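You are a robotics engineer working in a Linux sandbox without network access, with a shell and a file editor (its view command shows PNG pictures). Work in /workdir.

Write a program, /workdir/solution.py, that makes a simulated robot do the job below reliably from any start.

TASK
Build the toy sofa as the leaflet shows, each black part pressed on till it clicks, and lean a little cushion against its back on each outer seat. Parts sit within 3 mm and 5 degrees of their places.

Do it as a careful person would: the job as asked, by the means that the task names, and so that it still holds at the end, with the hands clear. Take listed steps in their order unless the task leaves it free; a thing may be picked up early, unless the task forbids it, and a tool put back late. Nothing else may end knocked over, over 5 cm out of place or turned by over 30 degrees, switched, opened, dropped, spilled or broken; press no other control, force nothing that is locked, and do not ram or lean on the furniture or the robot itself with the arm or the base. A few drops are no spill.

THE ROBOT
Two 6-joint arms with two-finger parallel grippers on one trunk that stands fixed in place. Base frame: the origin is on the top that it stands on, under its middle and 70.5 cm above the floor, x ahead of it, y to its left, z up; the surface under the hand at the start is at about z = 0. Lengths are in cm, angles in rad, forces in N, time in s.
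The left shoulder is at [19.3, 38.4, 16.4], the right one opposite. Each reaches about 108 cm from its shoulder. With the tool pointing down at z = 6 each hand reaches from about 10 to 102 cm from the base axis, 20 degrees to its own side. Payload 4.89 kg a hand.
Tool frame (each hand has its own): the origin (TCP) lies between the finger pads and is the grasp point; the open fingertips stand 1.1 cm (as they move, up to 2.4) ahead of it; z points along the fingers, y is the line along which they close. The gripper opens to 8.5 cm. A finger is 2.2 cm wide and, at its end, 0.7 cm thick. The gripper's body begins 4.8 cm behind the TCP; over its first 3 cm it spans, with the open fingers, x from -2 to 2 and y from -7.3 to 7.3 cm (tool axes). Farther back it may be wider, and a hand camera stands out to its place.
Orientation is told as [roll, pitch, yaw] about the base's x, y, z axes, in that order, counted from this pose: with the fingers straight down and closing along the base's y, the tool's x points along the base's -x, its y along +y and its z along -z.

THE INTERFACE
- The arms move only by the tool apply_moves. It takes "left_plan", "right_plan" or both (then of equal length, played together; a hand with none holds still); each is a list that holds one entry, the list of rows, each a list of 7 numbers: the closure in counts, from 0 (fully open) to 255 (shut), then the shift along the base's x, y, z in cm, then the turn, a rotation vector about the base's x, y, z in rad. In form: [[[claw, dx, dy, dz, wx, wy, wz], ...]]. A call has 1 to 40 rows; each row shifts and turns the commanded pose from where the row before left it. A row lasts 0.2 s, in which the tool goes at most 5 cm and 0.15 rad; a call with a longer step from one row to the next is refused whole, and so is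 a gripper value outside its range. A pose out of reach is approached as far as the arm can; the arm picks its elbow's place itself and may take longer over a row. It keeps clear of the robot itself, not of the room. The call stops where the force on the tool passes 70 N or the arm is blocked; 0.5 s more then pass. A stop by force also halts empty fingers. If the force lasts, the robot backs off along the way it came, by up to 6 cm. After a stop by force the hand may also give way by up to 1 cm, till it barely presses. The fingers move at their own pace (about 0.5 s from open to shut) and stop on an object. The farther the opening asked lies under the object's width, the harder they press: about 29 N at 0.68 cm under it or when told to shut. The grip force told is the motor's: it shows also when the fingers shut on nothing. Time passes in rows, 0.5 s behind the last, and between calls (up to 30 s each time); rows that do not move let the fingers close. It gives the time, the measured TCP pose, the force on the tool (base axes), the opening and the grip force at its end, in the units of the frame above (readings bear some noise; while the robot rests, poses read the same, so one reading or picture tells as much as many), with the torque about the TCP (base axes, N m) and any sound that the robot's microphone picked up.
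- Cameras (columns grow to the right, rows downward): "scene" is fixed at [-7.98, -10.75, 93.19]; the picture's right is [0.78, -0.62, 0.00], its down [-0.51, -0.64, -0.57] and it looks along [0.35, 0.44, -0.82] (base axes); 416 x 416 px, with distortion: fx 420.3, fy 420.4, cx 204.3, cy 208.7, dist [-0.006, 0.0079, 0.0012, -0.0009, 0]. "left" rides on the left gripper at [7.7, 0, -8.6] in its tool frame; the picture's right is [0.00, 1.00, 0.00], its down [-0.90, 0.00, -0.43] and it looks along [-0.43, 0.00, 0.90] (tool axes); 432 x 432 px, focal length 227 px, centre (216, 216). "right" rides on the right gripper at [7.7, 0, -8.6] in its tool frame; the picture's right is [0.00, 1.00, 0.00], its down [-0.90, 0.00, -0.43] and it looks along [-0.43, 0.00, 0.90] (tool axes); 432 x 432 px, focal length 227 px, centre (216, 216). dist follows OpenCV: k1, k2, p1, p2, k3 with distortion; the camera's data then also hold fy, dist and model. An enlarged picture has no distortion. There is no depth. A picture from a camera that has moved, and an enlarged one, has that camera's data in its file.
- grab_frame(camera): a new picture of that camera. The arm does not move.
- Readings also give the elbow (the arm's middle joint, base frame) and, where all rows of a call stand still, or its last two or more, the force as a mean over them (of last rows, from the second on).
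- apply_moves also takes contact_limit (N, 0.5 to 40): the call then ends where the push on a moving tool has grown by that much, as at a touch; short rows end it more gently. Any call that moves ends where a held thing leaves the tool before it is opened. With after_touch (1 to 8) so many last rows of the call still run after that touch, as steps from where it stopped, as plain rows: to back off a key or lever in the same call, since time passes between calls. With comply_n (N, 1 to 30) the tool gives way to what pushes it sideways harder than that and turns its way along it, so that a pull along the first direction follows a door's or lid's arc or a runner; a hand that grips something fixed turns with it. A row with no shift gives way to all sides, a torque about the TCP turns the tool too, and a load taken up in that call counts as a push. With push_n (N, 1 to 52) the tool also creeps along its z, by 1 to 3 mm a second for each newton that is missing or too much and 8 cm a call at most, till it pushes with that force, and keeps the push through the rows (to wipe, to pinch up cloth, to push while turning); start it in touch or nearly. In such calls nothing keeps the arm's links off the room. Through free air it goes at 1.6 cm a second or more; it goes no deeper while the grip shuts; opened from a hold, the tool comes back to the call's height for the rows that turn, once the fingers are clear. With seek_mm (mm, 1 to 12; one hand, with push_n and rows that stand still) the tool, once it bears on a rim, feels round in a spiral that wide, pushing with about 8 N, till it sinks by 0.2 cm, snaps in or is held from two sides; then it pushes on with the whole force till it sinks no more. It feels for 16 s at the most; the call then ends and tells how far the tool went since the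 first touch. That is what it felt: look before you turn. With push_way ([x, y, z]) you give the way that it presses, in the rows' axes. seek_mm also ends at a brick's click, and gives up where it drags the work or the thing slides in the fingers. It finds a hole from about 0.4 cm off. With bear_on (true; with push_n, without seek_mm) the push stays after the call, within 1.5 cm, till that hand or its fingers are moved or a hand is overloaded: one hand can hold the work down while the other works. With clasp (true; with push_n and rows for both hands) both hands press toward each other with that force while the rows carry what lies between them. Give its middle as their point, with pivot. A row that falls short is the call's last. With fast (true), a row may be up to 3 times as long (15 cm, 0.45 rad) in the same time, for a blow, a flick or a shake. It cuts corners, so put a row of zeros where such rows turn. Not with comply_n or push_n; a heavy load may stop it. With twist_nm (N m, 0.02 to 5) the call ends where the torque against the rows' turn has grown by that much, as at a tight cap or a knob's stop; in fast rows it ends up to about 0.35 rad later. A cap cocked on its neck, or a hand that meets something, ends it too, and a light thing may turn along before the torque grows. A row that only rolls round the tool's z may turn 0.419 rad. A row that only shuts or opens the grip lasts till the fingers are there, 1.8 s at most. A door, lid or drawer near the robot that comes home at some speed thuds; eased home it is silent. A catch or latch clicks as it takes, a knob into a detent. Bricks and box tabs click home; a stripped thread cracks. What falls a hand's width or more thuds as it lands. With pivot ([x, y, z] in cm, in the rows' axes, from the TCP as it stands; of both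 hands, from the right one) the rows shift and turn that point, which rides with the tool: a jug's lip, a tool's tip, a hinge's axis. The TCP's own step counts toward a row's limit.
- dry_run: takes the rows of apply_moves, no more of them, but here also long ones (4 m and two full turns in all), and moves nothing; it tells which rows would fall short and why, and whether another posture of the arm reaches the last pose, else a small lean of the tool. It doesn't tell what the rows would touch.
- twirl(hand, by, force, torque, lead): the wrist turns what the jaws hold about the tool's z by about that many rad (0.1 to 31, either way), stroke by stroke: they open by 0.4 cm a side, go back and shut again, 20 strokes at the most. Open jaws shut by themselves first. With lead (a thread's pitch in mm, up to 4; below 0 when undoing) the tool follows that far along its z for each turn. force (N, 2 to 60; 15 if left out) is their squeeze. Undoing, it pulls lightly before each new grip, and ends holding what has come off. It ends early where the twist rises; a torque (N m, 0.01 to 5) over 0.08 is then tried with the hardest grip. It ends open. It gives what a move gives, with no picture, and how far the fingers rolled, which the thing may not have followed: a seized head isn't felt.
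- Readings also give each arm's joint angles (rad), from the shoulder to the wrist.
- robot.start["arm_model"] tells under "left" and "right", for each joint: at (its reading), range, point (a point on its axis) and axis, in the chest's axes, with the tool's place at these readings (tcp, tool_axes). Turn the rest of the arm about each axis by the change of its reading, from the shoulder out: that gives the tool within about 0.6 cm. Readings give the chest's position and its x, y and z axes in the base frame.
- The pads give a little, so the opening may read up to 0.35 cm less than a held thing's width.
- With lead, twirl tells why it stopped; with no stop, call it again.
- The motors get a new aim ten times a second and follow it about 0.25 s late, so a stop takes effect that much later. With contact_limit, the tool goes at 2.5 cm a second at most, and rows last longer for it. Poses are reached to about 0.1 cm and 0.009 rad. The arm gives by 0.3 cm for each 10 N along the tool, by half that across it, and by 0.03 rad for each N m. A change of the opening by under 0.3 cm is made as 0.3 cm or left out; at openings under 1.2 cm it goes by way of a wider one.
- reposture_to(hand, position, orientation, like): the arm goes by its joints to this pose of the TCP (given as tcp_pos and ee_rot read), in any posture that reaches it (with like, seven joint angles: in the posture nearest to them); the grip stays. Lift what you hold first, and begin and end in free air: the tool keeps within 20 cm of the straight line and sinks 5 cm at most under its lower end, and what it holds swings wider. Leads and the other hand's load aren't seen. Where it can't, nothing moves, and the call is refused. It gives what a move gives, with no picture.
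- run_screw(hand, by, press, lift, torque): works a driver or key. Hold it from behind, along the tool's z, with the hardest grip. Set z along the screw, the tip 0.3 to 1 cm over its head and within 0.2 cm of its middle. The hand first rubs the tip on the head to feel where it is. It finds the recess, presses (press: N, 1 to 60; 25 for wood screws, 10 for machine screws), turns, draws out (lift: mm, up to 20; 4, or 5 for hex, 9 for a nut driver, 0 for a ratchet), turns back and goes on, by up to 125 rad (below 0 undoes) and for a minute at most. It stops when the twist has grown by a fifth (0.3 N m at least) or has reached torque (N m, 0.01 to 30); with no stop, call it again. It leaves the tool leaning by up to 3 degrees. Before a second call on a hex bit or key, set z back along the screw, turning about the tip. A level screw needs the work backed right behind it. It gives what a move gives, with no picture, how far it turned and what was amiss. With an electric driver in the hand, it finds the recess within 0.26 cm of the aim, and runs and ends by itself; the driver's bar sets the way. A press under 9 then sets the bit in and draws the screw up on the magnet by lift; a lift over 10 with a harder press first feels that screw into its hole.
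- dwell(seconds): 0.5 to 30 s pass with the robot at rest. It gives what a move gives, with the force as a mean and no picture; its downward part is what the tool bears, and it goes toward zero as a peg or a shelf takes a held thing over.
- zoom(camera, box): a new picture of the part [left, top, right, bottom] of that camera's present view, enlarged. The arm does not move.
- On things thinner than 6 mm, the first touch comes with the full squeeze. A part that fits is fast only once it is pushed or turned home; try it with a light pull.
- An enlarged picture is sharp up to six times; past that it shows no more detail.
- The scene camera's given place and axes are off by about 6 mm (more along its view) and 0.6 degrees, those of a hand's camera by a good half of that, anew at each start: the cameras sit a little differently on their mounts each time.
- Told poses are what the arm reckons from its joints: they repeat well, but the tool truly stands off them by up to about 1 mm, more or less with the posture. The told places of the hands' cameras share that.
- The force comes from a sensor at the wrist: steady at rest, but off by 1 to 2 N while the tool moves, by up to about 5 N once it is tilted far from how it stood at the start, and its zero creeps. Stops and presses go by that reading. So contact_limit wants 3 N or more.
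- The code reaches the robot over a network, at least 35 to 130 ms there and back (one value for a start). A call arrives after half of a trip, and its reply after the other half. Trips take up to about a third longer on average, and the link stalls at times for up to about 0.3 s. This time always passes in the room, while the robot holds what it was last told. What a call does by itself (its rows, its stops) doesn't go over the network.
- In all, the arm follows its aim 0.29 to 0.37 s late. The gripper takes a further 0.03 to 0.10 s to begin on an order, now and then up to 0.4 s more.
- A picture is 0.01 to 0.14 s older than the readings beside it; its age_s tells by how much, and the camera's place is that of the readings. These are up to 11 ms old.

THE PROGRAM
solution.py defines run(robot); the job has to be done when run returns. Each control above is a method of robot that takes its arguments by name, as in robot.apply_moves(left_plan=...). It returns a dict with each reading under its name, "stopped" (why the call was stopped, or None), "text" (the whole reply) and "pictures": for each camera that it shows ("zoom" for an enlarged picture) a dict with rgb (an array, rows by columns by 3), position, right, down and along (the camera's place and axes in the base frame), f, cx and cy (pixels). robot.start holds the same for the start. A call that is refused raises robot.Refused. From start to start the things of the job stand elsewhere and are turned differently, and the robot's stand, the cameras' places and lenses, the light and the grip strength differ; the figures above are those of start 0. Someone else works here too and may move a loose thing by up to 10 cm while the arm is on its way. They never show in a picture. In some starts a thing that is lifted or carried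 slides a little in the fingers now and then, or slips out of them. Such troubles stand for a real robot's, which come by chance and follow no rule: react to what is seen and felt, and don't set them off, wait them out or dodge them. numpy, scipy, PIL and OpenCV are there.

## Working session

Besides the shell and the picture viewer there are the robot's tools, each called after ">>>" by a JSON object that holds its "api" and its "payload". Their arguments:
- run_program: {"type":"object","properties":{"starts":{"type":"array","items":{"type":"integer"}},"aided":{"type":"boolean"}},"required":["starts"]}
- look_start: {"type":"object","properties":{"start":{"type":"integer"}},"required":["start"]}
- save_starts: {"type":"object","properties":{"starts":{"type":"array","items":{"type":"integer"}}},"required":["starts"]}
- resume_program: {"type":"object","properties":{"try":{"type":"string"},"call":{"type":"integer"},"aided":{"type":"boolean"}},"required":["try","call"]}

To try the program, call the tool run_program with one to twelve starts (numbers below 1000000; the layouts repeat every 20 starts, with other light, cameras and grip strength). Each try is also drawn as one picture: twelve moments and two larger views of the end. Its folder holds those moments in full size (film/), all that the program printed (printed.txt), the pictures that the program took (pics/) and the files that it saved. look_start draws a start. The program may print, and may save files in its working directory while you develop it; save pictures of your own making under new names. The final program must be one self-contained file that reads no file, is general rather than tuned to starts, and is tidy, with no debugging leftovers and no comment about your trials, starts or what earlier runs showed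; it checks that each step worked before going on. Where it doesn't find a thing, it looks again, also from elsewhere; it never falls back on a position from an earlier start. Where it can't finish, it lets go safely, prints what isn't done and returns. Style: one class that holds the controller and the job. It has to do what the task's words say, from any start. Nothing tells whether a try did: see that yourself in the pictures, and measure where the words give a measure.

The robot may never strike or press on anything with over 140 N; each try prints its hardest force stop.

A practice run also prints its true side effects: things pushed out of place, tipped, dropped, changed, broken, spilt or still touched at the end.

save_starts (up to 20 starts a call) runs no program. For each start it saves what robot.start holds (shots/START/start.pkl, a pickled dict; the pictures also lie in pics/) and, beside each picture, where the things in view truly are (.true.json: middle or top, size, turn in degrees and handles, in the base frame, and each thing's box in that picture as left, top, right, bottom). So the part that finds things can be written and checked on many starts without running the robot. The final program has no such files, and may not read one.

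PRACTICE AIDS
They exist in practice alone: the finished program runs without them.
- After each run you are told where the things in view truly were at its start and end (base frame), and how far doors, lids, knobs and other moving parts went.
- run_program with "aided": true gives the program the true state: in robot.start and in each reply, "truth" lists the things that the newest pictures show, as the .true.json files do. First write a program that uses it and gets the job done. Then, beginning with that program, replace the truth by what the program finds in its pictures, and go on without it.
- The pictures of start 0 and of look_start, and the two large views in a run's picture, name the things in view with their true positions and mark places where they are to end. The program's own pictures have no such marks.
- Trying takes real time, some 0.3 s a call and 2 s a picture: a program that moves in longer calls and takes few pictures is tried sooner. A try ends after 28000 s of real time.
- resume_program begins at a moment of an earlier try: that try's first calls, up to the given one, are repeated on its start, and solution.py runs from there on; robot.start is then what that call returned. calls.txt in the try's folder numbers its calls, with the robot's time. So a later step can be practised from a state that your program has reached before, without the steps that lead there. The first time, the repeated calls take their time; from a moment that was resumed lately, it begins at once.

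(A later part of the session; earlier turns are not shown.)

```bash
cd /workdir && cat src/c_vision.py
```

```text
# ---------------------------------------------------------------- pictures

SPHERE_POINTS = 1.06 * unit(np.array([p for p in itertools.product((-1.0, 0, 1), repeat=3) if any(p)]))


def camera_at(tool):
    """Where a hand's camera would be with the tool at this pose."""
    axes = np.stack([[0, 1, 0], np.cross(CAMERA_ALONG, [0, 1, 0]), CAMERA_ALONG], 1)
    return Record(pose=tool @ pose(CAMERA_PLACE, axes), f=227.0, centre=np.array([215.5, 215.5]))


def project(view, points):
    local = (points - view.pose[:3, 3]) @ view.pose[:3, :3]
    return local[..., :2] / np.maximum(local[..., 2:], 0.3) * view.f + view.centre


def remount(view, mount):
    """Corrects the camera's told pose by its error on the mount: a shift and a turn in the tool's axes."""
    axes = view.tool[:3, :3]
    view.pose = pose(view.told[:3, 3] + axes @ mount[:3], spin(axes @ mount[3:]) @ view.told[:3, :3])


def make_view(data, hand, tool, opening, mount, spheres):
    """A picture in log colours, blanked where the fingers or the given spheres of the robot are in the way."""
    image = np.log(cv2.GaussianBlur(data["rgb"].astype(np.float32), (0, 0), 0.8) + 6)
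    view = Record(hand=hand, tool=tool, f=data["f"], centre=np.array([data["cx"], data["cy"]]) - 0.5,
                  told=pose(data["position"], np.stack([data["right"], data["down"], data["along"]], 1)))
    remount(view, mount)
    y, tip = opening / 2, tip_reach(opening)
    pad, knuckle = (0, y + 0.4, tip - 1.9) + CORNERS * (1.25, 0.55, 2.05), (0, y + 0.8, tip - 2.4) + CORNERS * (0.9, 0.8, 1.9)
    outer = np.vstack([(0, y + 1.7, tip - 4.7) + CORNERS * (1.6, 1.8, 1.3), (0, 5.5, -8) + CORNERS * (1.6, 1.8, 1)])
    inner = np.vstack([(0, y + 0.75, tip - 5) + CORNERS * (2.1, 0.85, 0.9), (0, 1.6, -8) + CORNERS * (2.1, 0.8, 0.5)])
    shapes = [carry(tool, shape * (1, side, 1)) for side in (-1, 1)
              for shape in (pad, knuckle, outer, inner, (0, 2, -6.5) + CORNERS * (2.1, 2, 1.7))]
    hidden = np.zeros(image.shape[:2], np.uint8)
    for points in shapes + [ball[:3] + ball[3] * SPHERE_POINTS for ball in spheres]:
        points = points[(points - view.pose[:3, 3]) @ view.pose[:3, 2] > 0.5]
        if len(points) > 2:
            cv2.fillConvexPoly(hidden, cv2.convexHull(project(view, points).clip(-2e4, 2e4).astype(np.int32)), 1)
    image[hidden > 0] = np.nan
    view.image = image
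    shown = image[::6, ::6][hidden[::6, ::6] == 0].reshape(-1, 3)
    warmth = shown[:, 0] - shown[:, 2]
    view.table = np.median(shown[warmth >= np.median(warmth)], 0) if len(shown) else np.zeros(3)
    return view


def colours(view, points):
    """Log colours at points; NaN where they are not in sight."""
    pixels = project(view, points).astype(np.float32)
    flat = pixels.reshape(len(pixels), -1, 2)
    found = [cv2.remap(view.image, flat[k:k + 30000], None, cv2.INTER_LINEAR, borderValue=(np.nan,) * 3)
             for k in range(0, len(flat), 30000)]
    return np.vstack(found).reshape(*pixels.shape[:-1], 3)


def skin_outline(skin, eye, count=44):
    rays, sight = skin - eye, unit(skin.mean(0) - eye)
    across = unit(np.cross(sight, np.eye(3)[np.abs(sight).argmin()]))
    flat = rays @ np.c_[across, np.cross(sight, across)] / (rays @ sight)[:, None]
    order = cv2.convexHull(flat.astype(np.float32), returnPoints=False)[:, 0]
    order = np.r_[order, order[0]]
    lengths = np.r_[0, np.cumsum(np.linalg.norm(np.diff(flat[order], axis=0), axis=1))]
    stations = (np.arange(count) + 0.5) / count * lengths[-1]
    points = np.stack([np.interp(stations, lengths, skin[order, k]) for k in range(3)], 1)
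    ways = np.diff(skin[order], axis=0)[np.searchsorted(lengths, stations) - 1]
    return points, unit(np.cross(ways, points - eye)), np.ones(count)


def outline(kind, place, eye):
    """Points of a thing's outline as seen from the eye, and for each the way outward and how much it counts."""
    if kind.skin is not None:
        return skin_outline(carry(place, kind.skin), eye)
    toward = unit(carry(inverse(place), eye) - kind.seeds)
    across = toward - (toward * kind.ways).sum(1, keepdims=True) * kind.ways
    share = kind.finish.grazing / (np.linalg.norm(across, axis=1, keepdims=True) + 1e-9)
    across = unit(across)
    normals = share * across + np.sqrt(np.maximum(1 - share ** 2, 0)) * np.cross(kind.ways, across)
    seen = (share[:, 0] < 1) & (normals * kind.signs >= 0).all(1)
    on_corner = kind.signs.all(1, keepdims=True)
    outward = np.where(on_corner, normals - kind.finish.grazing * toward, np.cross(kind.ways, toward))
    worth = np.where((toward * kind.signs).max(1) < 2 * kind.finish.grazing, 0.2, 1.0)
    return carry(place, (kind.seeds + kind.radius * normals)[seen]), unit(outward[seen]) @ place[:3, :3].T, worth[seen]


def in_line_with(eye, points, bodies, behind=True):
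    """Which lines of sight pass through one of the bodies, (kind, pose) each, before the points or also behind them."""
    hit = np.zeros(len(points), bool)
    for kind, place in bodies:
        origin, rays = carry(inverse(place), eye), (points - eye) @ place[:3, :3] + 1e-9
        near, far = (-kind.half - origin) / rays, (kind.half - origin) / rays
        hit |= np.minimum(near, far).max(1) < np.maximum(near, far).min(1).clip(None, np.inf if behind else 0.99)
    return hit


def bodies_of(things):
    return [(kind, thing.pose @ seat) for thing in things for kind, seat in members(thing) if kind.finish is not WOOD]


def visible_edges(thing, place, eye, others=(), details=False):
    """For each member of a thing at this place: its finish, and the edges that no other part hides or adjoins."""
    bodies = [(kind, place @ seat) for kind, seat in members(thing)]
    edges = []
    for body in bodies:
        kind, at = body
        points, outward, worth = outline(kind, at, eye)
        if details and kind.lines is not None:
            marks = carry(at, kind.lines[0])
            points, worth = np.vstack([points, marks]), np.r_[worth, np.ones(len(marks))]
            outward = np.vstack([outward, unit(np.cross(kind.lines[1] @ at[:3, :3].T, eye - marks))])
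        rest = [other for other in bodies if other is not body and other[0].finish is not WOOD] + list(others)
        adjoined = in_line_with(eye, points - 0.2 * outward, rest) | in_line_with(eye, points + 0.2 * outward, rest)
        edges.append((kind.finish, points[~adjoined], outward[~adjoined], worth[~adjoined]))
        if kind.finish is CREAM and adjoined.any():
            before = adjoined & ~in_line_with(eye, points + 0.2 * outward, rest, behind=False)
            before &= ~in_line_with(eye, points - 0.2 * outward, rest, behind=False)
            edges.append((CREAM_ON_BLACK, points[before], outward[before], worth[before]))
        if details and kind.seams is not None and unit(eye - at[:3, 3]) @ at[:3, 2] > 0.4:
            points, ways = carry(at, kind.seams[0]), kind.seams[1] @ at[:3, :3].T
            clear = ~in_line_with(eye, points, rest, behind=False)
            edges.append((SEAM, points[clear], unit(np.cross(ways, eye - points))[clear], np.ones(clear.sum())))
    return [edge for edge in edges if len(edge[1])]


# ---------------------------------------------------------------- finding things

def contrast(finish, step):
    """From about -0.3 to 1: how much a step in colour, outward, looks like the outline of this finish."""
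    cues = step @ finish.cues.T.astype(np.float32)
    gaudy = np.abs(step[..., 0] - step[..., 2]) + 2 * np.abs(step[..., 1] - 0.65 * step[..., 0] - 0.35 * step[..., 2])
    return np.clip(np.minimum(np.minimum(cues[..., 0], cues[..., 1]), 4.6 - 4 * gaudy), -0.3, 1)


def sweep(thing, views, spots, yaws, others=(), probe=None):
    """Tries a thing's outline at the spots (x, y), turned by the yaws; gives the peaks as (score, pose), best first."""
    found = []
    tiles = np.floor(spots / 9) @ [1, 1000]
    for tile in np.unique(tiles):
        here = spots[tiles == tile]
        middle = np.r_[here.mean(0), 0]
        shifts = (np.c_[here, np.zeros(len(here))] - middle).astype(np.float32)[:, None]
        around = middle + thing.pose[2, 3] * UP + ring(0, thing.kind.half.max())[0]
        sight = [np.isfinite(colours(view, around)[:, 0]).mean() * unit(view.pose[:3, 3] - middle)[2] ** 2
                 for view in views]
        chosen = [views[k] for k in np.argsort(sight)[::-1][:3] if sight[k] > 0.1]
        places, scores = [], []
        for yaw in yaws if chosen else ():
            place = flat_pose(*middle, yaw) @ pose(thing.pose[2, 3] * UP, thing.pose[:3, :3])
            total, count, most = np.zeros(len(here)), np.zeros(len(here)), 1
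            for view in chosen:
                edges = visible_edges(thing, place, view.pose[:3, 3], others)
                wide = probe or max(0.3, 2.6 * np.linalg.norm(view.pose[:3, 3] - middle) / view.f)
                most = max(most, sum(worth[::2].sum() for *_, worth in edges))
                for finish, points, outward, worth in edges:
                    steps = (-0.22, 0.35, -0.8) if thing.kind.rim else (-wide, wide)
                    inner, *outer = (colours(view, (points + step * outward)[::2].astype(np.float32) + shifts)
                                     for step in steps)
                    values = np.min([contrast(finish, colour - inner) for colour in outer], 0)
                    total += np.nan_to_num(values) @ worth[::2]
                    count += np.isfinite(values) @ worth[::2]
            places.append(place)
            scores.append(total / np.maximum(count, 0.8 * most))
        scores = np.reshape(scores, (-1, len(here)))
        for _ in range(3):
            if scores.max(initial=0) > 0:
                turn, spot = np.unravel_index(scores.argmax(), scores.shape)
                found.append((scores[turn, spot], shifted(places[turn], shifts[spot, 0])))
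                scores[:, np.linalg.norm(here - here[spot], axis=1) < 3] = 0
    return sorted(found, key=lambda entry: -entry[0])


def grid(low, high, step):
    return np.stack(np.meshgrid(*(np.arange(a, b, step) for a, b in zip(low, high))), -1).reshape(-1, 2)


def likeness(finish, views, points):
    """How much the points have the colour of this finish, as a mean over the views that show them."""
    values = np.array([contrast(finish, view.table - colours(view, points)) for view in views])
    return np.nansum(values, 0) / np.maximum(np.isfinite(values).sum(0), 1)


def shown(views, points):
    return np.any([np.isfinite(colours(view, points)[..., 0]) for view in views], 0)


def find_parts(views, spots, kinds, others=(), floor=0.0):
    """Candidates for loose parts of these kinds at the spots."""
    found = []
    for kind in kinds:
        for axis in PARTS[kind.name].axes:
            thing = make_thing(kind, shifted(resting(kind, axis), floor * UP))
            length, width = sorted(np.delete(kind.half, axis))[::-1]
            level = thing.pose[2, 3] + (kind.half[axis] - 0.3) * (kind.finish is BLACK)
            points = np.c_[spots, np.full(len(spots), level)]
            for offsets in (np.zeros((1, 3)), ring(0, max(width - 0.7, 0.1), 6)[0]):
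                if len(points):
                    points = points[likeness(kind.finish, views, points[:, None] + offsets).mean(1) > kind.finish.alike]
            yaws = np.arange(0, np.pi / 2 if length == width else np.pi, min(0.5 / length, 0.2))
            found += [make_thing(kind, place, score) for score, place in sweep(thing, views, points[:, :2], yaws, others)]
    return found


def rank(thing):
    """A candidate's score, raised for a large part, since a small one also fits into its end."""
    penalty = PARTS[thing.kind.name].axes.get(np.abs(thing.pose[2, :3]).argmax(), 0)
    return thing.score + 0.015 * thing.kind.half.sum() - penalty


def overlap(a, b):
    """Whether two parts would fill the same room."""
    return any(box_distance(carry(p.pose, box_spheres(p.kind.half, 0.6)[:, :3]), [(q.pose, q.kind.half)]).min() < 0
               for p, q in ((a, b), (b, a)))


# ---------------------------------------------------------------- measuring things

def find_edges(view, finish, points, outward, reach):
    """For each point the offset of the likeliest edge within reach, and a weight that is 0 where there is none."""
    eye = view.pose[:3, 3]
    pixel = np.linalg.norm(points - eye, axis=1).mean() / view.f
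    step = max(pixel / 2, reach / 30, 0.035 * (finish is SEAM))
    offsets = np.arange(-np.ceil(reach / step) - 3, np.ceil(reach / step) + 4) * step
    along = unit(np.cross(outward, eye - points))[:, None] * max(pixel, 0.04 if finish is WOOD else 0.08)
    lines = points[:, None] + offsets[:, None] * outward[:, None]
    profile = sum(colours(view, lines + k * along) for k in (-1, 0, 1)) / 3
    rise = profile[:, 4:] - profile[:, :-4]
    if finish is SEAM:
        rise = profile[:, 2:-2] - np.maximum(profile[:, 4:], profile[:, :-4])
    slope = np.linalg.norm(rise, axis=2) if finish.edge is None else rise @ finish.edge
    seen = np.isfinite(slope[:, slope.shape[1] // 2])
    slope = np.nan_to_num(slope)
    before, peak, after, offsets = slope[:, :-2], slope[:, 1:-1], slope[:, 2:], offsets[3:-3]
    merit = peak * (peak >= before) * (peak > after) * np.exp(-(offsets / (reach + step)) ** 2)
    row, best = np.arange(len(points)), merit.argmax(1)
    before, peak, after = before[row, best], peak[row, best], after[row, best]
    fine = np.clip(0.5 * (after - before) / np.maximum(2 * peak - before - after, 1e-6), -0.5, 0.5)
    weight = np.clip(peak / 0.12, 0, 1) * (merit.max(1) > 0.025) * min(1.0, 0.035 / pixel)
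    return offsets[best] + step * fine, weight * seen, seen, pixel


def fit(thing, views, slack, others=(), reach=0.6, axes=None, mount=None):
    """Fits a thing's edges to the views, and a given camera mount with it.

    slack says how far the pose may be off: three shifts and three turns along `axes` (the base's if None).
    Gives the pose, the share of the edges in sight that agree with it, and how uncertain its six values are.
    """
    place, axes = thing.pose, np.eye(3) if axes is None else axes
    stiffness = 1 / np.r_[slack, [0.4] * 3 + [0.012] * 3 if mount is not None else [1e-6] * 6] ** 2
    moved = np.r_[np.zeros(6), np.zeros(6) if mount is None else mount]
    for span in (reach, reach * 0.6, reach * 0.35, 0.15, 0.12):
        rows, misses, weights, limits, in_sight = [np.zeros((0, 12))], [[]], [[]], [[]], [[]]
        for view in views:
            eye, tool_axes = view.pose[:3, 3], view.tool[:3, :3]
            for finish, points, outward, worth in visible_edges(thing, place, eye, others, details=True):
                miss, weight, seen, pixel = find_edges(view, finish, points, outward, span)
                rows.append(np.hstack([outward @ axes, np.cross(points - place[:3, 3], outward) @ axes,
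                                       -outward @ tool_axes, -np.cross(points - eye, outward) @ tool_axes]))
                misses.append(miss)
                weights.append(weight * worth)
                limits.append(np.full(len(miss), max(span / 4, pixel * 0.6)))
                in_sight.append(worth * (weight > 0.4 if finish is SEAM else seen))
        rows, misses, weights, limits = np.vstack(rows), np.hstack(misses), np.hstack(weights), np.hstack(limits)
        change = np.zeros(12)
        for _ in range(6):
            trust = weights / (1 + ((misses - rows @ change) / limits) ** 2) / (3 * limits) ** 2
            information = rows.T @ (rows * trust[:, None]) + np.diag(stiffness)
            change = np.linalg.solve(information, rows.T @ (trust * misses) - stiffness * moved)
        moved += change
        place = pose(place[:3, 3] + axes @ change[:3], spin(axes @ change[3:6]) @ place[:3, :3])
        if mount is not None:
            mount[:] = moved[6:]
            for view in views:
                remount(view, mount)
    agreeing, in_sight = (np.abs(misses - rows @ change) < 2.5 * limits) & (weights > 0), np.hstack(in_sight)
    return Record(pose=place, count=in_sight.sum(), share=in_sight @ agreeing / max(in_sight.sum(), 20),
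                  doubt=np.sqrt(np.diag(np.linalg.inv(information)))[:6])


def levelled(place):
    """The pose turned by the least angle that sets one of its axes upright, and that angle."""
    axis = np.abs(place[2, :3]).argmax()
    turn = np.cross(place[:3, axis] * np.sign(place[2, axis]), UP)
    angle = np.arcsin(min(np.linalg.norm(turn), 1))
    return pose(place[:3, 3], spin(unit(turn) * angle) @ place[:3, :3]), angle


def settle(thing, views, others, floor, doubt):
    """Measures a loose part and scores it anew. Unless it plainly leans, it lies flat on a floor of about that level."""
    free = fit(thing, views, (1, 1, 0.5, 0.1, 0.1, 0.2), others)
    flat, lean = levelled(free.pose)
    flat[2, 3] = floor + height_of(thing.kind, flat[:3, :3])
    result = fit(make_thing(thing.kind, flat), views, (0.5, 0.5, doubt, 1e-3, 1e-3, 0.1), others, reach=0.4)
    odd = free.share > result.share + 0.12 and (lean > 0.12 or free.pose[2, 3] > flat[2, 3] + 0.7)
    result = free if odd else result
    thing.pose = result.pose
    scores = sweep(thing, views, thing.pose[None, :2, 3], [0.0], others)
    thing.score = (result.share + (scores[0][0] if scores else 0)) / 2 - 0.1 * odd


def own_turns(kind, loosely=0.0):
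    """The quarter turns that leave a part's box as it is."""
    return [turn for turn in QUARTER_TURNS if np.abs(np.abs(turn) @ kind.half - kind.half).max() <= loosely]


def marks_shown(kind, place, view, others):
    """Up to 1: how plainly the view shows the pale seam on the part's top or the holes in its underside."""
    eye = view.pose[:3, 3]
    facing = unit(eye - place[:3, 3]) @ place[:3, 2]
    if facing > 0.25 and kind.seams is not None:
        points, ways = kind.seams
        offsets = np.linspace(-0.45, 0.45, 19)
        across = carry(place, points[:, None] + offsets[:, None] * np.cross(ways, UP)[:, None])
        tone = colours(view, across) @ BLACK.edge
        ridge = (tone[:, 4:-4] - np.maximum(tone[:, :-8], tone[:, 8:])).max(1)
        return np.nan_to_num(np.clip((ridge - 0.08) / 0.2, 0, 1))[~in_line_with(eye, across[:, 9], others)].sum() / len(points)
    if facing < -0.25 and kind.holes:
        depths = []
        for x, y, radius in kind.holes:
            centres = np.array([x, y, -kind.half[2]]) + np.vstack([[0, 0, 0], ring(0, 0.2, 6)[0]])
            brightness = colours(view, carry(place, centres[:, None] + np.vstack([[0, 0, 0], ring(0, radius + 0.25, 8)[0]])))
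            depths.append((np.sort(brightness[:, 1:, 0], 1)[:, 1] - brightness[:, 0, 0]).max())
        return np.nan_to_num(np.clip((np.array(depths) - 0.2) / 0.25, -0.3, 1)).mean()
    return 0.0


def right_way_up(thing, views, others):
    """The part's pose with its z toward its top, and how plainly the views show that; in doubt it is upright."""
    choices = [thing.pose @ pose(rotation=turn) for turn in own_turns(thing.kind, 0.15)]
    proofs = [sum(marks_shown(thing.kind, place, view, others) for view in views) for place in choices]
    best = np.argmax([proof + 0.2 * place[2, 2] for proof, place in zip(proofs, choices)])
    return choices[best], proofs[best]
```

```bash
cd /workdir && cat src/c_wgrasp.py src/d_motion.py
```

```text
# ---------------------------------------------------------------- grasps and places

PAD_POINTS = np.array(list(itertools.product(np.linspace(-0.88, 0.88, 5), np.arange(0.1, 3.6, 0.2))))
PAD_AREA = 2.2 * 3.6
STEEPEST = 1.06     # the most that the fingers lean
HOVER = 6.5         # how far from a grasp the hand stops to look
LIFT = 4.5
LEG_COST = 1.2      # of taking a part and leaving it once more
BACK_ASIDE = 4.5    # how far from its middle each of two hands holds the back
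PLAY = 0.9          # how much wider than a part the fingers stand when they come and go


@functools.cache
def grasps(name):
    """The ways to hold a part between the pads: tool poses in the part's frame, widths, costs, and which are turned alike."""
    kind = PARTS[name].kind
    asides = np.linspace(-1, 1, 9) if kind is CUSHION else np.array([0, 0.5, -0.5, 1.1, -1.1, 1.7, -1.7])
    tools, widths, costs, families = [], [], [], []
    for family, (axis, sign, step) in enumerate(itertools.product(range(3), (1, -1), range(24))):
        width = 2 * kind.half[axis]
        y = sign * np.eye(3)[axis]
        z = spin(np.eye(3)[axis] * step * np.pi / 12) @ np.eye(3)[axis - 1]
        x = np.cross(y, z)
        extent = np.abs(z) @ (kind.half - kind.radius) + kind.radius
        depths = np.arange(min(extent - 0.3, 3.6 - extent), 0.7 - extent, -0.2)
        beside = (BACK_ASIDE, -BACK_ASIDE) if kind is BACK and axis == 2 else asides
        for aside, depth in itertools.product(beside, depths if width < FULL_OPENING - PLAY else ()):
            tip = aside * x + depth * z
            pad = tip + PAD_POINTS[:, :1] * x - PAD_POINTS[:, 1:] * z
            touching = pad[(np.abs(pad) < kind.half - 0.55 * kind.radius).all(1)]
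            area = len(touching) / len(PAD_POINTS) * PAD_AREA
            if area > (0.7 if kind is CUSHION else 1.2):
                tools.append(pose(tip - tip_reach(width) * z, np.stack([x, y, z], 1)))
                widths.append(width)
                families.append(family)
                costs.append(0.5 * max(3.6 - area, 0) + 0.5 * abs(aside) + 0.1 * np.linalg.norm(touching.mean(0)))
    return Record(tools=np.array(tools), widths=np.array(widths), costs=np.array(costs), families=np.array(families))


def grasp_costs(kind, place, boxes):
    """For each grasp of a part at this place, the cost of leaning and of tight room; inf where the hand does not fit."""
    known = grasps(kind.name)
    tools = place @ known.tools
    tilts, gaps = tilt_of(tools), np.full(len(tools), -1.0)
    boxes = [(at, half) for at, half in boxes
             if box_distance(place[:3, 3], [(at, half)]) < 5 + 2 * (at[2, 3] + np.abs(at[2, :3]) @ half)]
    for width in np.unique(known.widths):
        rows = (known.widths == width) & (tilts < STEEPEST) & (np.abs(tools[:, 2, 1]) < 0.35)
        if rows.any():
            spheres = np.vstack([hand_spheres(width), hand_spheres(width + PLAY)])
            gaps[rows] = box_gap(moved_spheres(tools[rows], spheres), boxes) - 0.14 * np.sin(2 * tilts[rows])
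    return np.where(gaps > 0.07, tilts ** 2 + 4 * np.maximum(0.3 - gaps, 0), np.inf)


def cheapest_legs(table, goals):
    """The cheapest chain of legs from the first place to one of the `goals` next places, and its cost.

    The table holds the cost of having the part at each place in each hand by each grasp.
    """
    flat, is_goal = table.reshape(len(table), -1), np.isin(np.arange(len(table)), np.arange(goals) + 1)
    to_go = np.where(is_goal, 0, np.inf)
    for _ in range(3):
        onward = (flat[1:] + to_go[1:, None]).min(0)
        to_go = np.where(is_goal, 0, (flat + onward).min(1) + LEG_COST)
    legs, here = [], 0
    while 0 < to_go[here] < np.inf:
        way = (flat[here] + onward).argmin()
        there = 1 + (flat[1:, way] + to_go[1:]).argmin()
        legs.append((here, there, *divmod(way, table.shape[2])))
        here = there
    return legs, to_go[0]


def on_frame(kind, x, y, below=0.0):
    """The poses, all alike, in which a part stands on the frame at (x, y), with `below` cm of parts under it."""
    place = pose((x, y, PLATE_TOP + below + kind.half[2]))
    return [place @ pose(rotation=turn) for turn in own_turns(kind) if turn[2, 2] > 0]


def against_back(x, lean=0.25):
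    """The poses in which a cushion stands on a seat and leans on the back."""
    turn = spin((-lean, 0, 0))
    _, depth, height = (CUSHION.skin @ turn.T).max(0)
    place = pose((x, 3.5 - BACK.half[1] - depth - 0.15, PLATE_TOP + 2 * SEAT.half[2] + height), turn)
    return [place @ pose(rotation=turn) for turn in own_turns(CUSHION)]


# The leaflet's steps: what goes where on the frame.
STEPS = [Record(name=name, kind=kind, seats=seats) for name, kind, seats in (
    ("left seat", SEAT, on_frame(SEAT, 5.8, -0.6)), ("right seat", SEAT, on_frame(SEAT, -5.8, -0.6)),
    ("middle seat", SEAT, on_frame(SEAT, 0, -0.6)),
    ("left arm", ARM, on_frame(ARM, 9.95, -1.1)), ("right arm", ARM, on_frame(ARM, -9.95, -1.1)),
    ("back", BACK, on_frame(BACK, 0, 3.5)), ("head roll", ROLL, on_frame(ROLL, 0, 3.5, 2 * BACK.half[2])),
    ("left cushion", CUSHION, against_back(5.8)), ("right cushion", CUSHION, against_back(-5.8)))]

# What may stand round the job's things is not measured: from this far outside them the arms keep this high.
HEADROOM = [(1.2, 7.5), (5.0, 15.0), (30.0, 28.0)]
COMPASS = ring(0, 1, 24)[0][:, :2]
UPPER_ARM_MARGIN = 2.1
SLACK = 1.2         # how much of their margins the arms give up where there is no other way


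class SofaBuilder:
    """Controls the two arms and does the job. A step that fails raises RuntimeError and is tried anew."""

    def __init__(self, robot):
        self.robot = robot
        self.mishaps = (RuntimeError, ValueError, robot.Refused)
        self.now = dict(robot.start)
        self.heard = ""
        self.opening = {hand: FULL_OPENING for hand in HANDS}   # as last asked for
        self.mount = {hand: np.zeros(6) for hand in HANDS}      # each camera's error on its mount
        self.held = None                                        # the part in a hand, with that hand and its width
        self.slack = 0.0                                        # how much of the arms' margins is given up
        self.bumps = {hand: [] for hand in HANDS}               # postures in which an arm was blocked
        self.frame, self.trays, self.loose = None, [], []
        self.zone, self.left_end = np.zeros(len(COMPASS)), -SHOULDER[1]

    # ------------------------------------------------------------ readings and plain moves

    def tool(self, hand):
        turn = Rotation.from_euler("xyz", self.now[hand + "_ee_rot"]).as_matrix()
        return pose(self.now[hand + "_tcp_pos"], turn @ FINGERS_DOWN)

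    def joints(self, hand):
        return np.delete(self.now[hand + "_joint angles"], 2)

    def width(self, hand):
        return min(self.now[hand + "_grip_width"], FULL_OPENING)

    def rows(self, hand, poses):
        claw = int(round(255 * (1 - self.opening[hand] / FULL_OPENING)))
        return [[claw, *(b[:3, 3] - a[:3, 3]).tolist(), *spin_of(b[:3, :3] @ a[:3, :3].T).tolist()]
                for a, b in zip([self.tool(hand)] + poses, poses)]

    def follow(self, hand, poses, rest=0, **options):
        """Moves the tool through the poses and rests for some rows; gives the reason if the move was stopped."""
        rows = self.rows(hand, poses + (poses[-1:] or [self.tool(hand)]) * rest)
        for first in range(0, len(rows), 40):
            reply = self.robot.apply_moves(**{hand + "_plan": [rows[first:first + 40]]}, **options)
            self.now.update(reply)
            self.heard += str(reply.get("heard") or "")
            if self.held:
                self.held.part.pose = self.tool(self.held.hand) @ self.held.in_tool
            trace(self, hand, reply, options)  #DBG
            if reply["stopped"]:
                return reply["stopped"]
        return None

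    def move(self, hand, goal, step=1.5, rest=1, **options):
        """A short straight move that has to get through."""
        stopped = self.follow(hand, line(self.tool(hand), goal, step, 0.1), rest, **options)
        if stopped:
            raise RuntimeError(f"the {hand} hand was stopped: {stopped}")

    def set_opening(self, hand, opening):
        self.opening[hand] = float(np.clip(opening, 0, FULL_OPENING))
        self.follow(hand, [], rest=3)

    # ------------------------------------------------------------ keeping clear

    def things(self):
        return ([self.frame] if self.frame else []) + self.trays + self.loose

    def obstacles(self, without=None):
        return [box for thing in self.things() if thing is not without for box in boxes_of(thing)]

    def others(self, thing):
        """The parts that may hide or adjoin a thing in a picture."""
        carried = [self.held.part] if self.held else []
        return bodies_of([other for other in self.things() + carried if other is not thing])

    def mark_zone(self):
        """The zone spans the job's things and the table between them and the robot."""
        parts = [part for entry in PARTS.values() for part in self.candidates(entry.kind)]
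        corners = np.vstack([carry(thing.pose, CORNERS * (thing.kind.half + 3 * (thing.kind.finish is not WOOD)))
                             for thing in [self.frame] + self.trays + parts])[:, :2]
        self.zone = (np.vstack([corners, corners * [0, 1]]) @ COMPASS.T).max(0)

    def room_gap(self, spheres):
        """Gap to what may stand outside the zone: toys, the leaflet ahead, and on the left a curtain and a wall."""
        x, y, z, radius = np.moveaxis(spheres, -1, 0)
        outside = (spheres[..., :2] @ COMPASS.T - self.zone).max(-1)
        gaps = [np.maximum(distance - outside, z - height) for distance, height in HEADROOM]
        gaps += [np.maximum((z - 2 * (x - self.zone[0] - 1)) / np.sqrt(5), z - HEADROOM[-1][1]),
                 np.maximum(self.left_end + 8 - y, 23 - x), self.left_end + 18 - y]
        return (np.min(gaps, 0) - radius).min(-1)

    def curtain_cost(self, hand, angles):
        """For rows of joint angles: grows as the wrist comes near where the curtain hangs."""
        wrist = arm_shape(hand, angles)[1][:, WRIST_SPHERES:]
        return 0.2 * np.minimum(wrist[..., 0] - 13, wrist[..., 1] + 2 - self.left_end).max(1).clip(0)

    def body(self, hand, angles=None):
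        """The spheres of an arm and its hand."""
        tools, arm = arm_shape(hand, self.joints(hand) if angles is None else angles)
        return np.concatenate([arm, moved_spheres(tools, hand_spheres(self.width(hand)))], 1)[0]

    def clearance(self, hand, angles, opening, boxes, held=None, margin=0.0, other=None):
        """For each row of joint angles, the room that is left; `other` are the other arm's spheres."""
        tools, arm = arm_shape(hand, angles)
        gripper = moved_spheres(tools, hand_spheres(opening))
        upper = arm[:, 3:TRUNK_SPHERES] + (0, 0, 0, UPPER_ARM_MARGIN)
        firm = [box_gap(upper[:, :3], boxes), self.left_end + 21 - (upper[..., 1] + upper[..., 3]).max(1)]
        if held:
            part = moved_spheres(tools @ held.in_tool, box_spheres(held.part.kind.half))
            gripper = np.concatenate([gripper, part], 1)
            firm.append(sphere_gap(part, upper))
        front = np.concatenate([arm[:, TRUNK_SPHERES:], gripper], 1)
        every = np.concatenate([arm[:, 3:], gripper], 1)
        other = self.body(other_hand(hand)) if other is None else other
        spare = [self.room_gap(front), sphere_gap(every, MAST) - 0.5, sphere_gap(every, other) - 1.8,
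                 sphere_gap(np.concatenate([arm[:, -2:], gripper], 1), arm[:, :WRIST_SPHERES]) - 1.3,
                 sphere_gap(arm[:, WRIST_SPHERES + 1:], arm[:, :TRUNK_SPHERES])]
        spare += [10 * np.abs(angles[:, :3] - bump[:3]).max(1) - SLACK for bump in self.bumps[hand]]
        return np.min(firm + [box_gap(front, boxes) - margin, np.min(spare, 0) + self.slack], 0)

    def is_clear(self, hand, tools, opening, boxes, **options):
        """Whether the arm reaches all these poses in one posture, with nothing in its way."""
        angles = all_joints(hand, tools)
        return np.ptp(angles, axis=0).max() < 2 and self.clearance(hand, angles, opening, boxes, **options).min() >= 0

    # ------------------------------------------------------------ ways through the air

    def route(self, hand, start, goal, opening, boxes, held=None, other=None):
        """Tool poses of a free way from the joint angles `start` to the goal, or None.

        Ways grow from both ends till they meet. Out of a tight place they only lead to more room, and since things
        may have been moved, they soon climb to a level above them all.
        """
        end = joints_for(hand, goal)
        if end is None:
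            return None
        ends = arm_shape(hand, np.array([start, end]))[0][:, :3, 3]
        level = max([at[2, 3] + np.abs(at[2, :3]) @ half for at, half in boxes] + [8]) + (6 if held else 3.5)
        other = self.body(other_hand(hand)) if other is None else other

        def room_at(angles):
            tools = arm_shape(hand, angles)[0]
            climbed = (ends[:, 2] + np.linalg.norm(tools[:, None, :2, 3] - ends[:, :2], axis=2)).min(1)
            room = np.minimum(self.clearance(hand, angles, opening, boxes, held, 1.2, other), 0)
            return np.where(tools[:, 2, 3] < np.minimum(climbed - 3 - 10 * self.slack, level), -np.inf, room)

        def grown(tree, station):
            way = min(tree, key=lambda way: np.abs(way[-1] - station).sum())
            angles = swing(hand, way[-1], station)
            for rows in (angles[::5], angles):
                room = room_at(rows)
                if (room < np.maximum.accumulate(room) - 0.2).any():
                    return None
            if room[-1] < room[0] or not np.abs(all_joints(hand, arm_shape(hand, angles)[0]) - angles)[2:].max() < 0.1:
                return None
            tree.append(np.vstack([way, angles[1:]]))
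            return tree[-1]

        trees, rows = ([start[None]], [end[None]]), stations(hand, start, end)
        for station in rows[room_at(rows) >= room_at(np.array([start, end])).min()]:
            first, second = (grown(tree, station) for tree in trees)
            if first is not None and second is not None:
                return list(arm_shape(hand, np.vstack([first, second[-2::-1]])[2:-1:2])[0]) + [goal]
        return None

    def reachable(self, hand, poses):
        """Asks the robot whether it would get through the poses."""
        stride = len(poses) // 39 + 1
        try:
            text = self.robot.dry_run(**{hand + "_plan": [self.rows(hand, poses[::-1][::stride][::-1])]})["text"]
        except self.robot.Refused as refusal:
            log("dry refused", refusal)  #DBG
            return False
        if "would fall short" in text: log("dry", hand, poses[-1][:3, 3], text[:150])  #DBG
        return "would fall short" not in text

    def travel(self, hand, goal, then=()):
        """Goes to the goal on a free way; False, without moving, if there is none or `then` is out of reach."""
        held = self.held if self.held and self.held.hand == hand else None
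        boxes = self.obstacles() + (boxes_of(self.held.part) if self.held and not held else [])
        way = self.route(hand, self.joints(hand), goal, max(self.width(hand), self.opening[hand]), boxes, held)
        if way is None: log("no route", hand, goal[:3, 3])  #DBG
        if way is None or not self.reachable(hand, way + list(then)):
            return False
        stopped = self.follow(hand, way, rest=2)
        if stopped:
            if "blocked" in stopped:
                self.bumps[hand].append(self.joints(hand))
            raise RuntimeError(f"the {hand} hand was stopped on its way: {stopped}")
        return True

    def parking_places(self, hand, points):
        """High tool poses in which an arm leaves the room over the points free, the best first."""
        side = 1 if hand == "left" else -1
        tools = [facing_down(shoulder_of(hand) + (24 * np.cos(angle), 24 * np.sin(angle), 39), angle)
                 for angle in side * np.radians([-60, -45, -20, 10, 35, 60, 90])]
        columns = np.array([[x, y, z, 0] for x, y, _ in points for z in (5, 15, 25, 35, 45)])
        boxes, base = self.obstacles(), self.body(other_hand(hand))[:3]
        tools = [tool for tool in tools if self.is_clear(hand, [tool], FULL_OPENING, boxes, other=base)]
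        gaps = [min(sphere_gap(self.body(hand, joints_for(hand, tool))[3:], columns), 25)
                - 0.05 * apart(tool, self.tool(hand))[0] - 50 * self.curtain_cost(hand, joints_for(hand, tool))[0]
                for tool in tools]
        return [tools[k] for k in np.argsort(gaps)[::-1]]

    def park(self, hand, points):
        for tool in self.parking_places(hand, points):
            if apart(tool, self.tool(hand))[0] < 1 or self.travel(hand, tool):
                return

    # ------------------------------------------------------------ looking

    def picture(self, hand, around=None):
        """A picture of a hand's camera, enlarged around the given points."""
        if around is None:
            reply = self.robot.grab_frame(camera=hand)
        else:
            pixels = project(camera_at(self.tool(hand)), around).clip(0, 432)
            half = np.clip(np.ptp(pixels, axis=0).max() / 2 + 8, 36, 215)
            u, v = np.clip((pixels.min(0) + pixels.max(0)) / 2, half, 432 - half)
            reply = self.robot.zoom(camera=hand, box=[float(k) for k in (u - half, v - half, u + half, v + half)])
        self.now.update(reply)
        data = reply["pictures"][hand if around is None else "zoom"]
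        spheres = np.vstack([self.body(other_hand(hand)), self.body(hand)[:WRIST_SPHERES], MAST])
        keep_picture(data, hand, self.tool(hand), self.width(hand), self.mount[hand], spheres)  #DBG
        return make_view(data, hand, self.tool(hand), self.width(hand), self.mount[hand], spheres)

    def look(self, hand, points, distance, slant=(0, 0), like=None):
        """A picture of the points from about this distance, or None if the hand finds no place for that.

        slant is the wished offset of the camera for each cm of its height; like is a wished turn of the tool.
        """
        centre, start = (points.min(0) + points.max(0)) / 2, self.joints(hand)
        held = self.held if self.held and self.held.hand == hand else None
        aims = itertools.product((0.3, 0.42), (0, -0.4, 0.4)) if held else [(aim, 0) for aim in (-0.1, 0.08, 0.25, 0.4)]
        rays = [camera_at(np.eye(4)).pose[:3, :3] @ unit(np.array([aside, -np.tan(aim), 1])) for aim, aside in aims]
        turns = [facing_down(UP, yaw, pitch)[:3, :3]
                 for yaw in np.arange(24) * np.pi / 12 for pitch in (0, -0.25, 0.25, -0.5, 0.5)]
        tools, costs = [], []
        for turn, ray, farther in itertools.product(turns, rays, (1.0, 1.25, 1.55)):
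            tools.append(pose(centre - turn @ (ray * distance * farther + CAMERA_PLACE), turn))
            costs.append(2 * np.linalg.norm(turn @ ray + unit(np.r_[slant, 1.0])) + farther
                         + (0.6 * apart(tools[-1], like)[1] if like is not None else 0))
        tools = np.array(tools)
        local = (points - tools[:, None, :3, 3]) @ tools[:, :3, :3]
        u, v = project(camera_at(np.eye(4)), local).transpose(2, 0, 1)
        hidden = (np.abs(u - 216) > 210) | (v < 5) | (v > 250)
        if held:
            hidden |= in_line_with(CAMERA_PLACE, local.reshape(-1, 3), [(held.part.kind, held.in_tool)]).reshape(u.shape)
        postures = all_joints(hand, tools)
        costs += 2 * hidden.mean(1) + 0.3 * tilt_of(tools) + 0.04 * np.abs(postures - start).sum(1)
        costs += self.curtain_cost(hand, postures)
        boxes, other, opening = self.obstacles(), self.body(other_hand(hand)), max(self.width(hand), self.opening[hand])
        tall = [body for body in self.others(None) if box_distance(centre, [(body[1], body[0].half)]) > 1.5
                and body[0] is BACK and not held]
        tries = 0
        best = np.argsort(costs)[:min(500, np.isfinite(costs).sum())]
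        for tool, angles in zip(tools[best], postures[best]):
            eye = carry(tool, CAMERA_PLACE)
            sight = np.c_[np.linspace(eye, centre, 14)[2:], np.linspace(0.5, 3.0, 12)]
            robot = np.vstack([other, self.body(hand, angles)[:WRIST_SPHERES], MAST])
            if sphere_gap(sight, robot) < 0 or in_line_with(eye, centre[None], tall)[0] and np.ptp(points, axis=0).max() < 15:
                continue
            if self.clearance(hand, angles, opening, boxes, held, 1.5, other)[0] < 0:
                continue
            if self.travel(hand, tool):
                return self.picture(hand, points)
            tries += 1
            if tries == 6:
                break
        log("no look", hand, centre)  #DBG
        return None

    def look_with_any(self, points, distance, slant=(0, 0)):
        """Looks with the hand that suits the place, else with the other one."""
        centre = points.mean(0)
        ease = {hand: abs(np.linalg.norm((centre - shoulder_of(hand))[:2]) - 48) + 0.5 * self.tool(hand)[2, 3]
                for hand in HANDS}
        for hand in [self.held.hand] if self.held else sorted(HANDS, key=ease.get):
            self.park(other_hand(hand), [centre])
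            view = self.look(hand, points, distance, slant)
            if view is not None:
                return view
        return None
```

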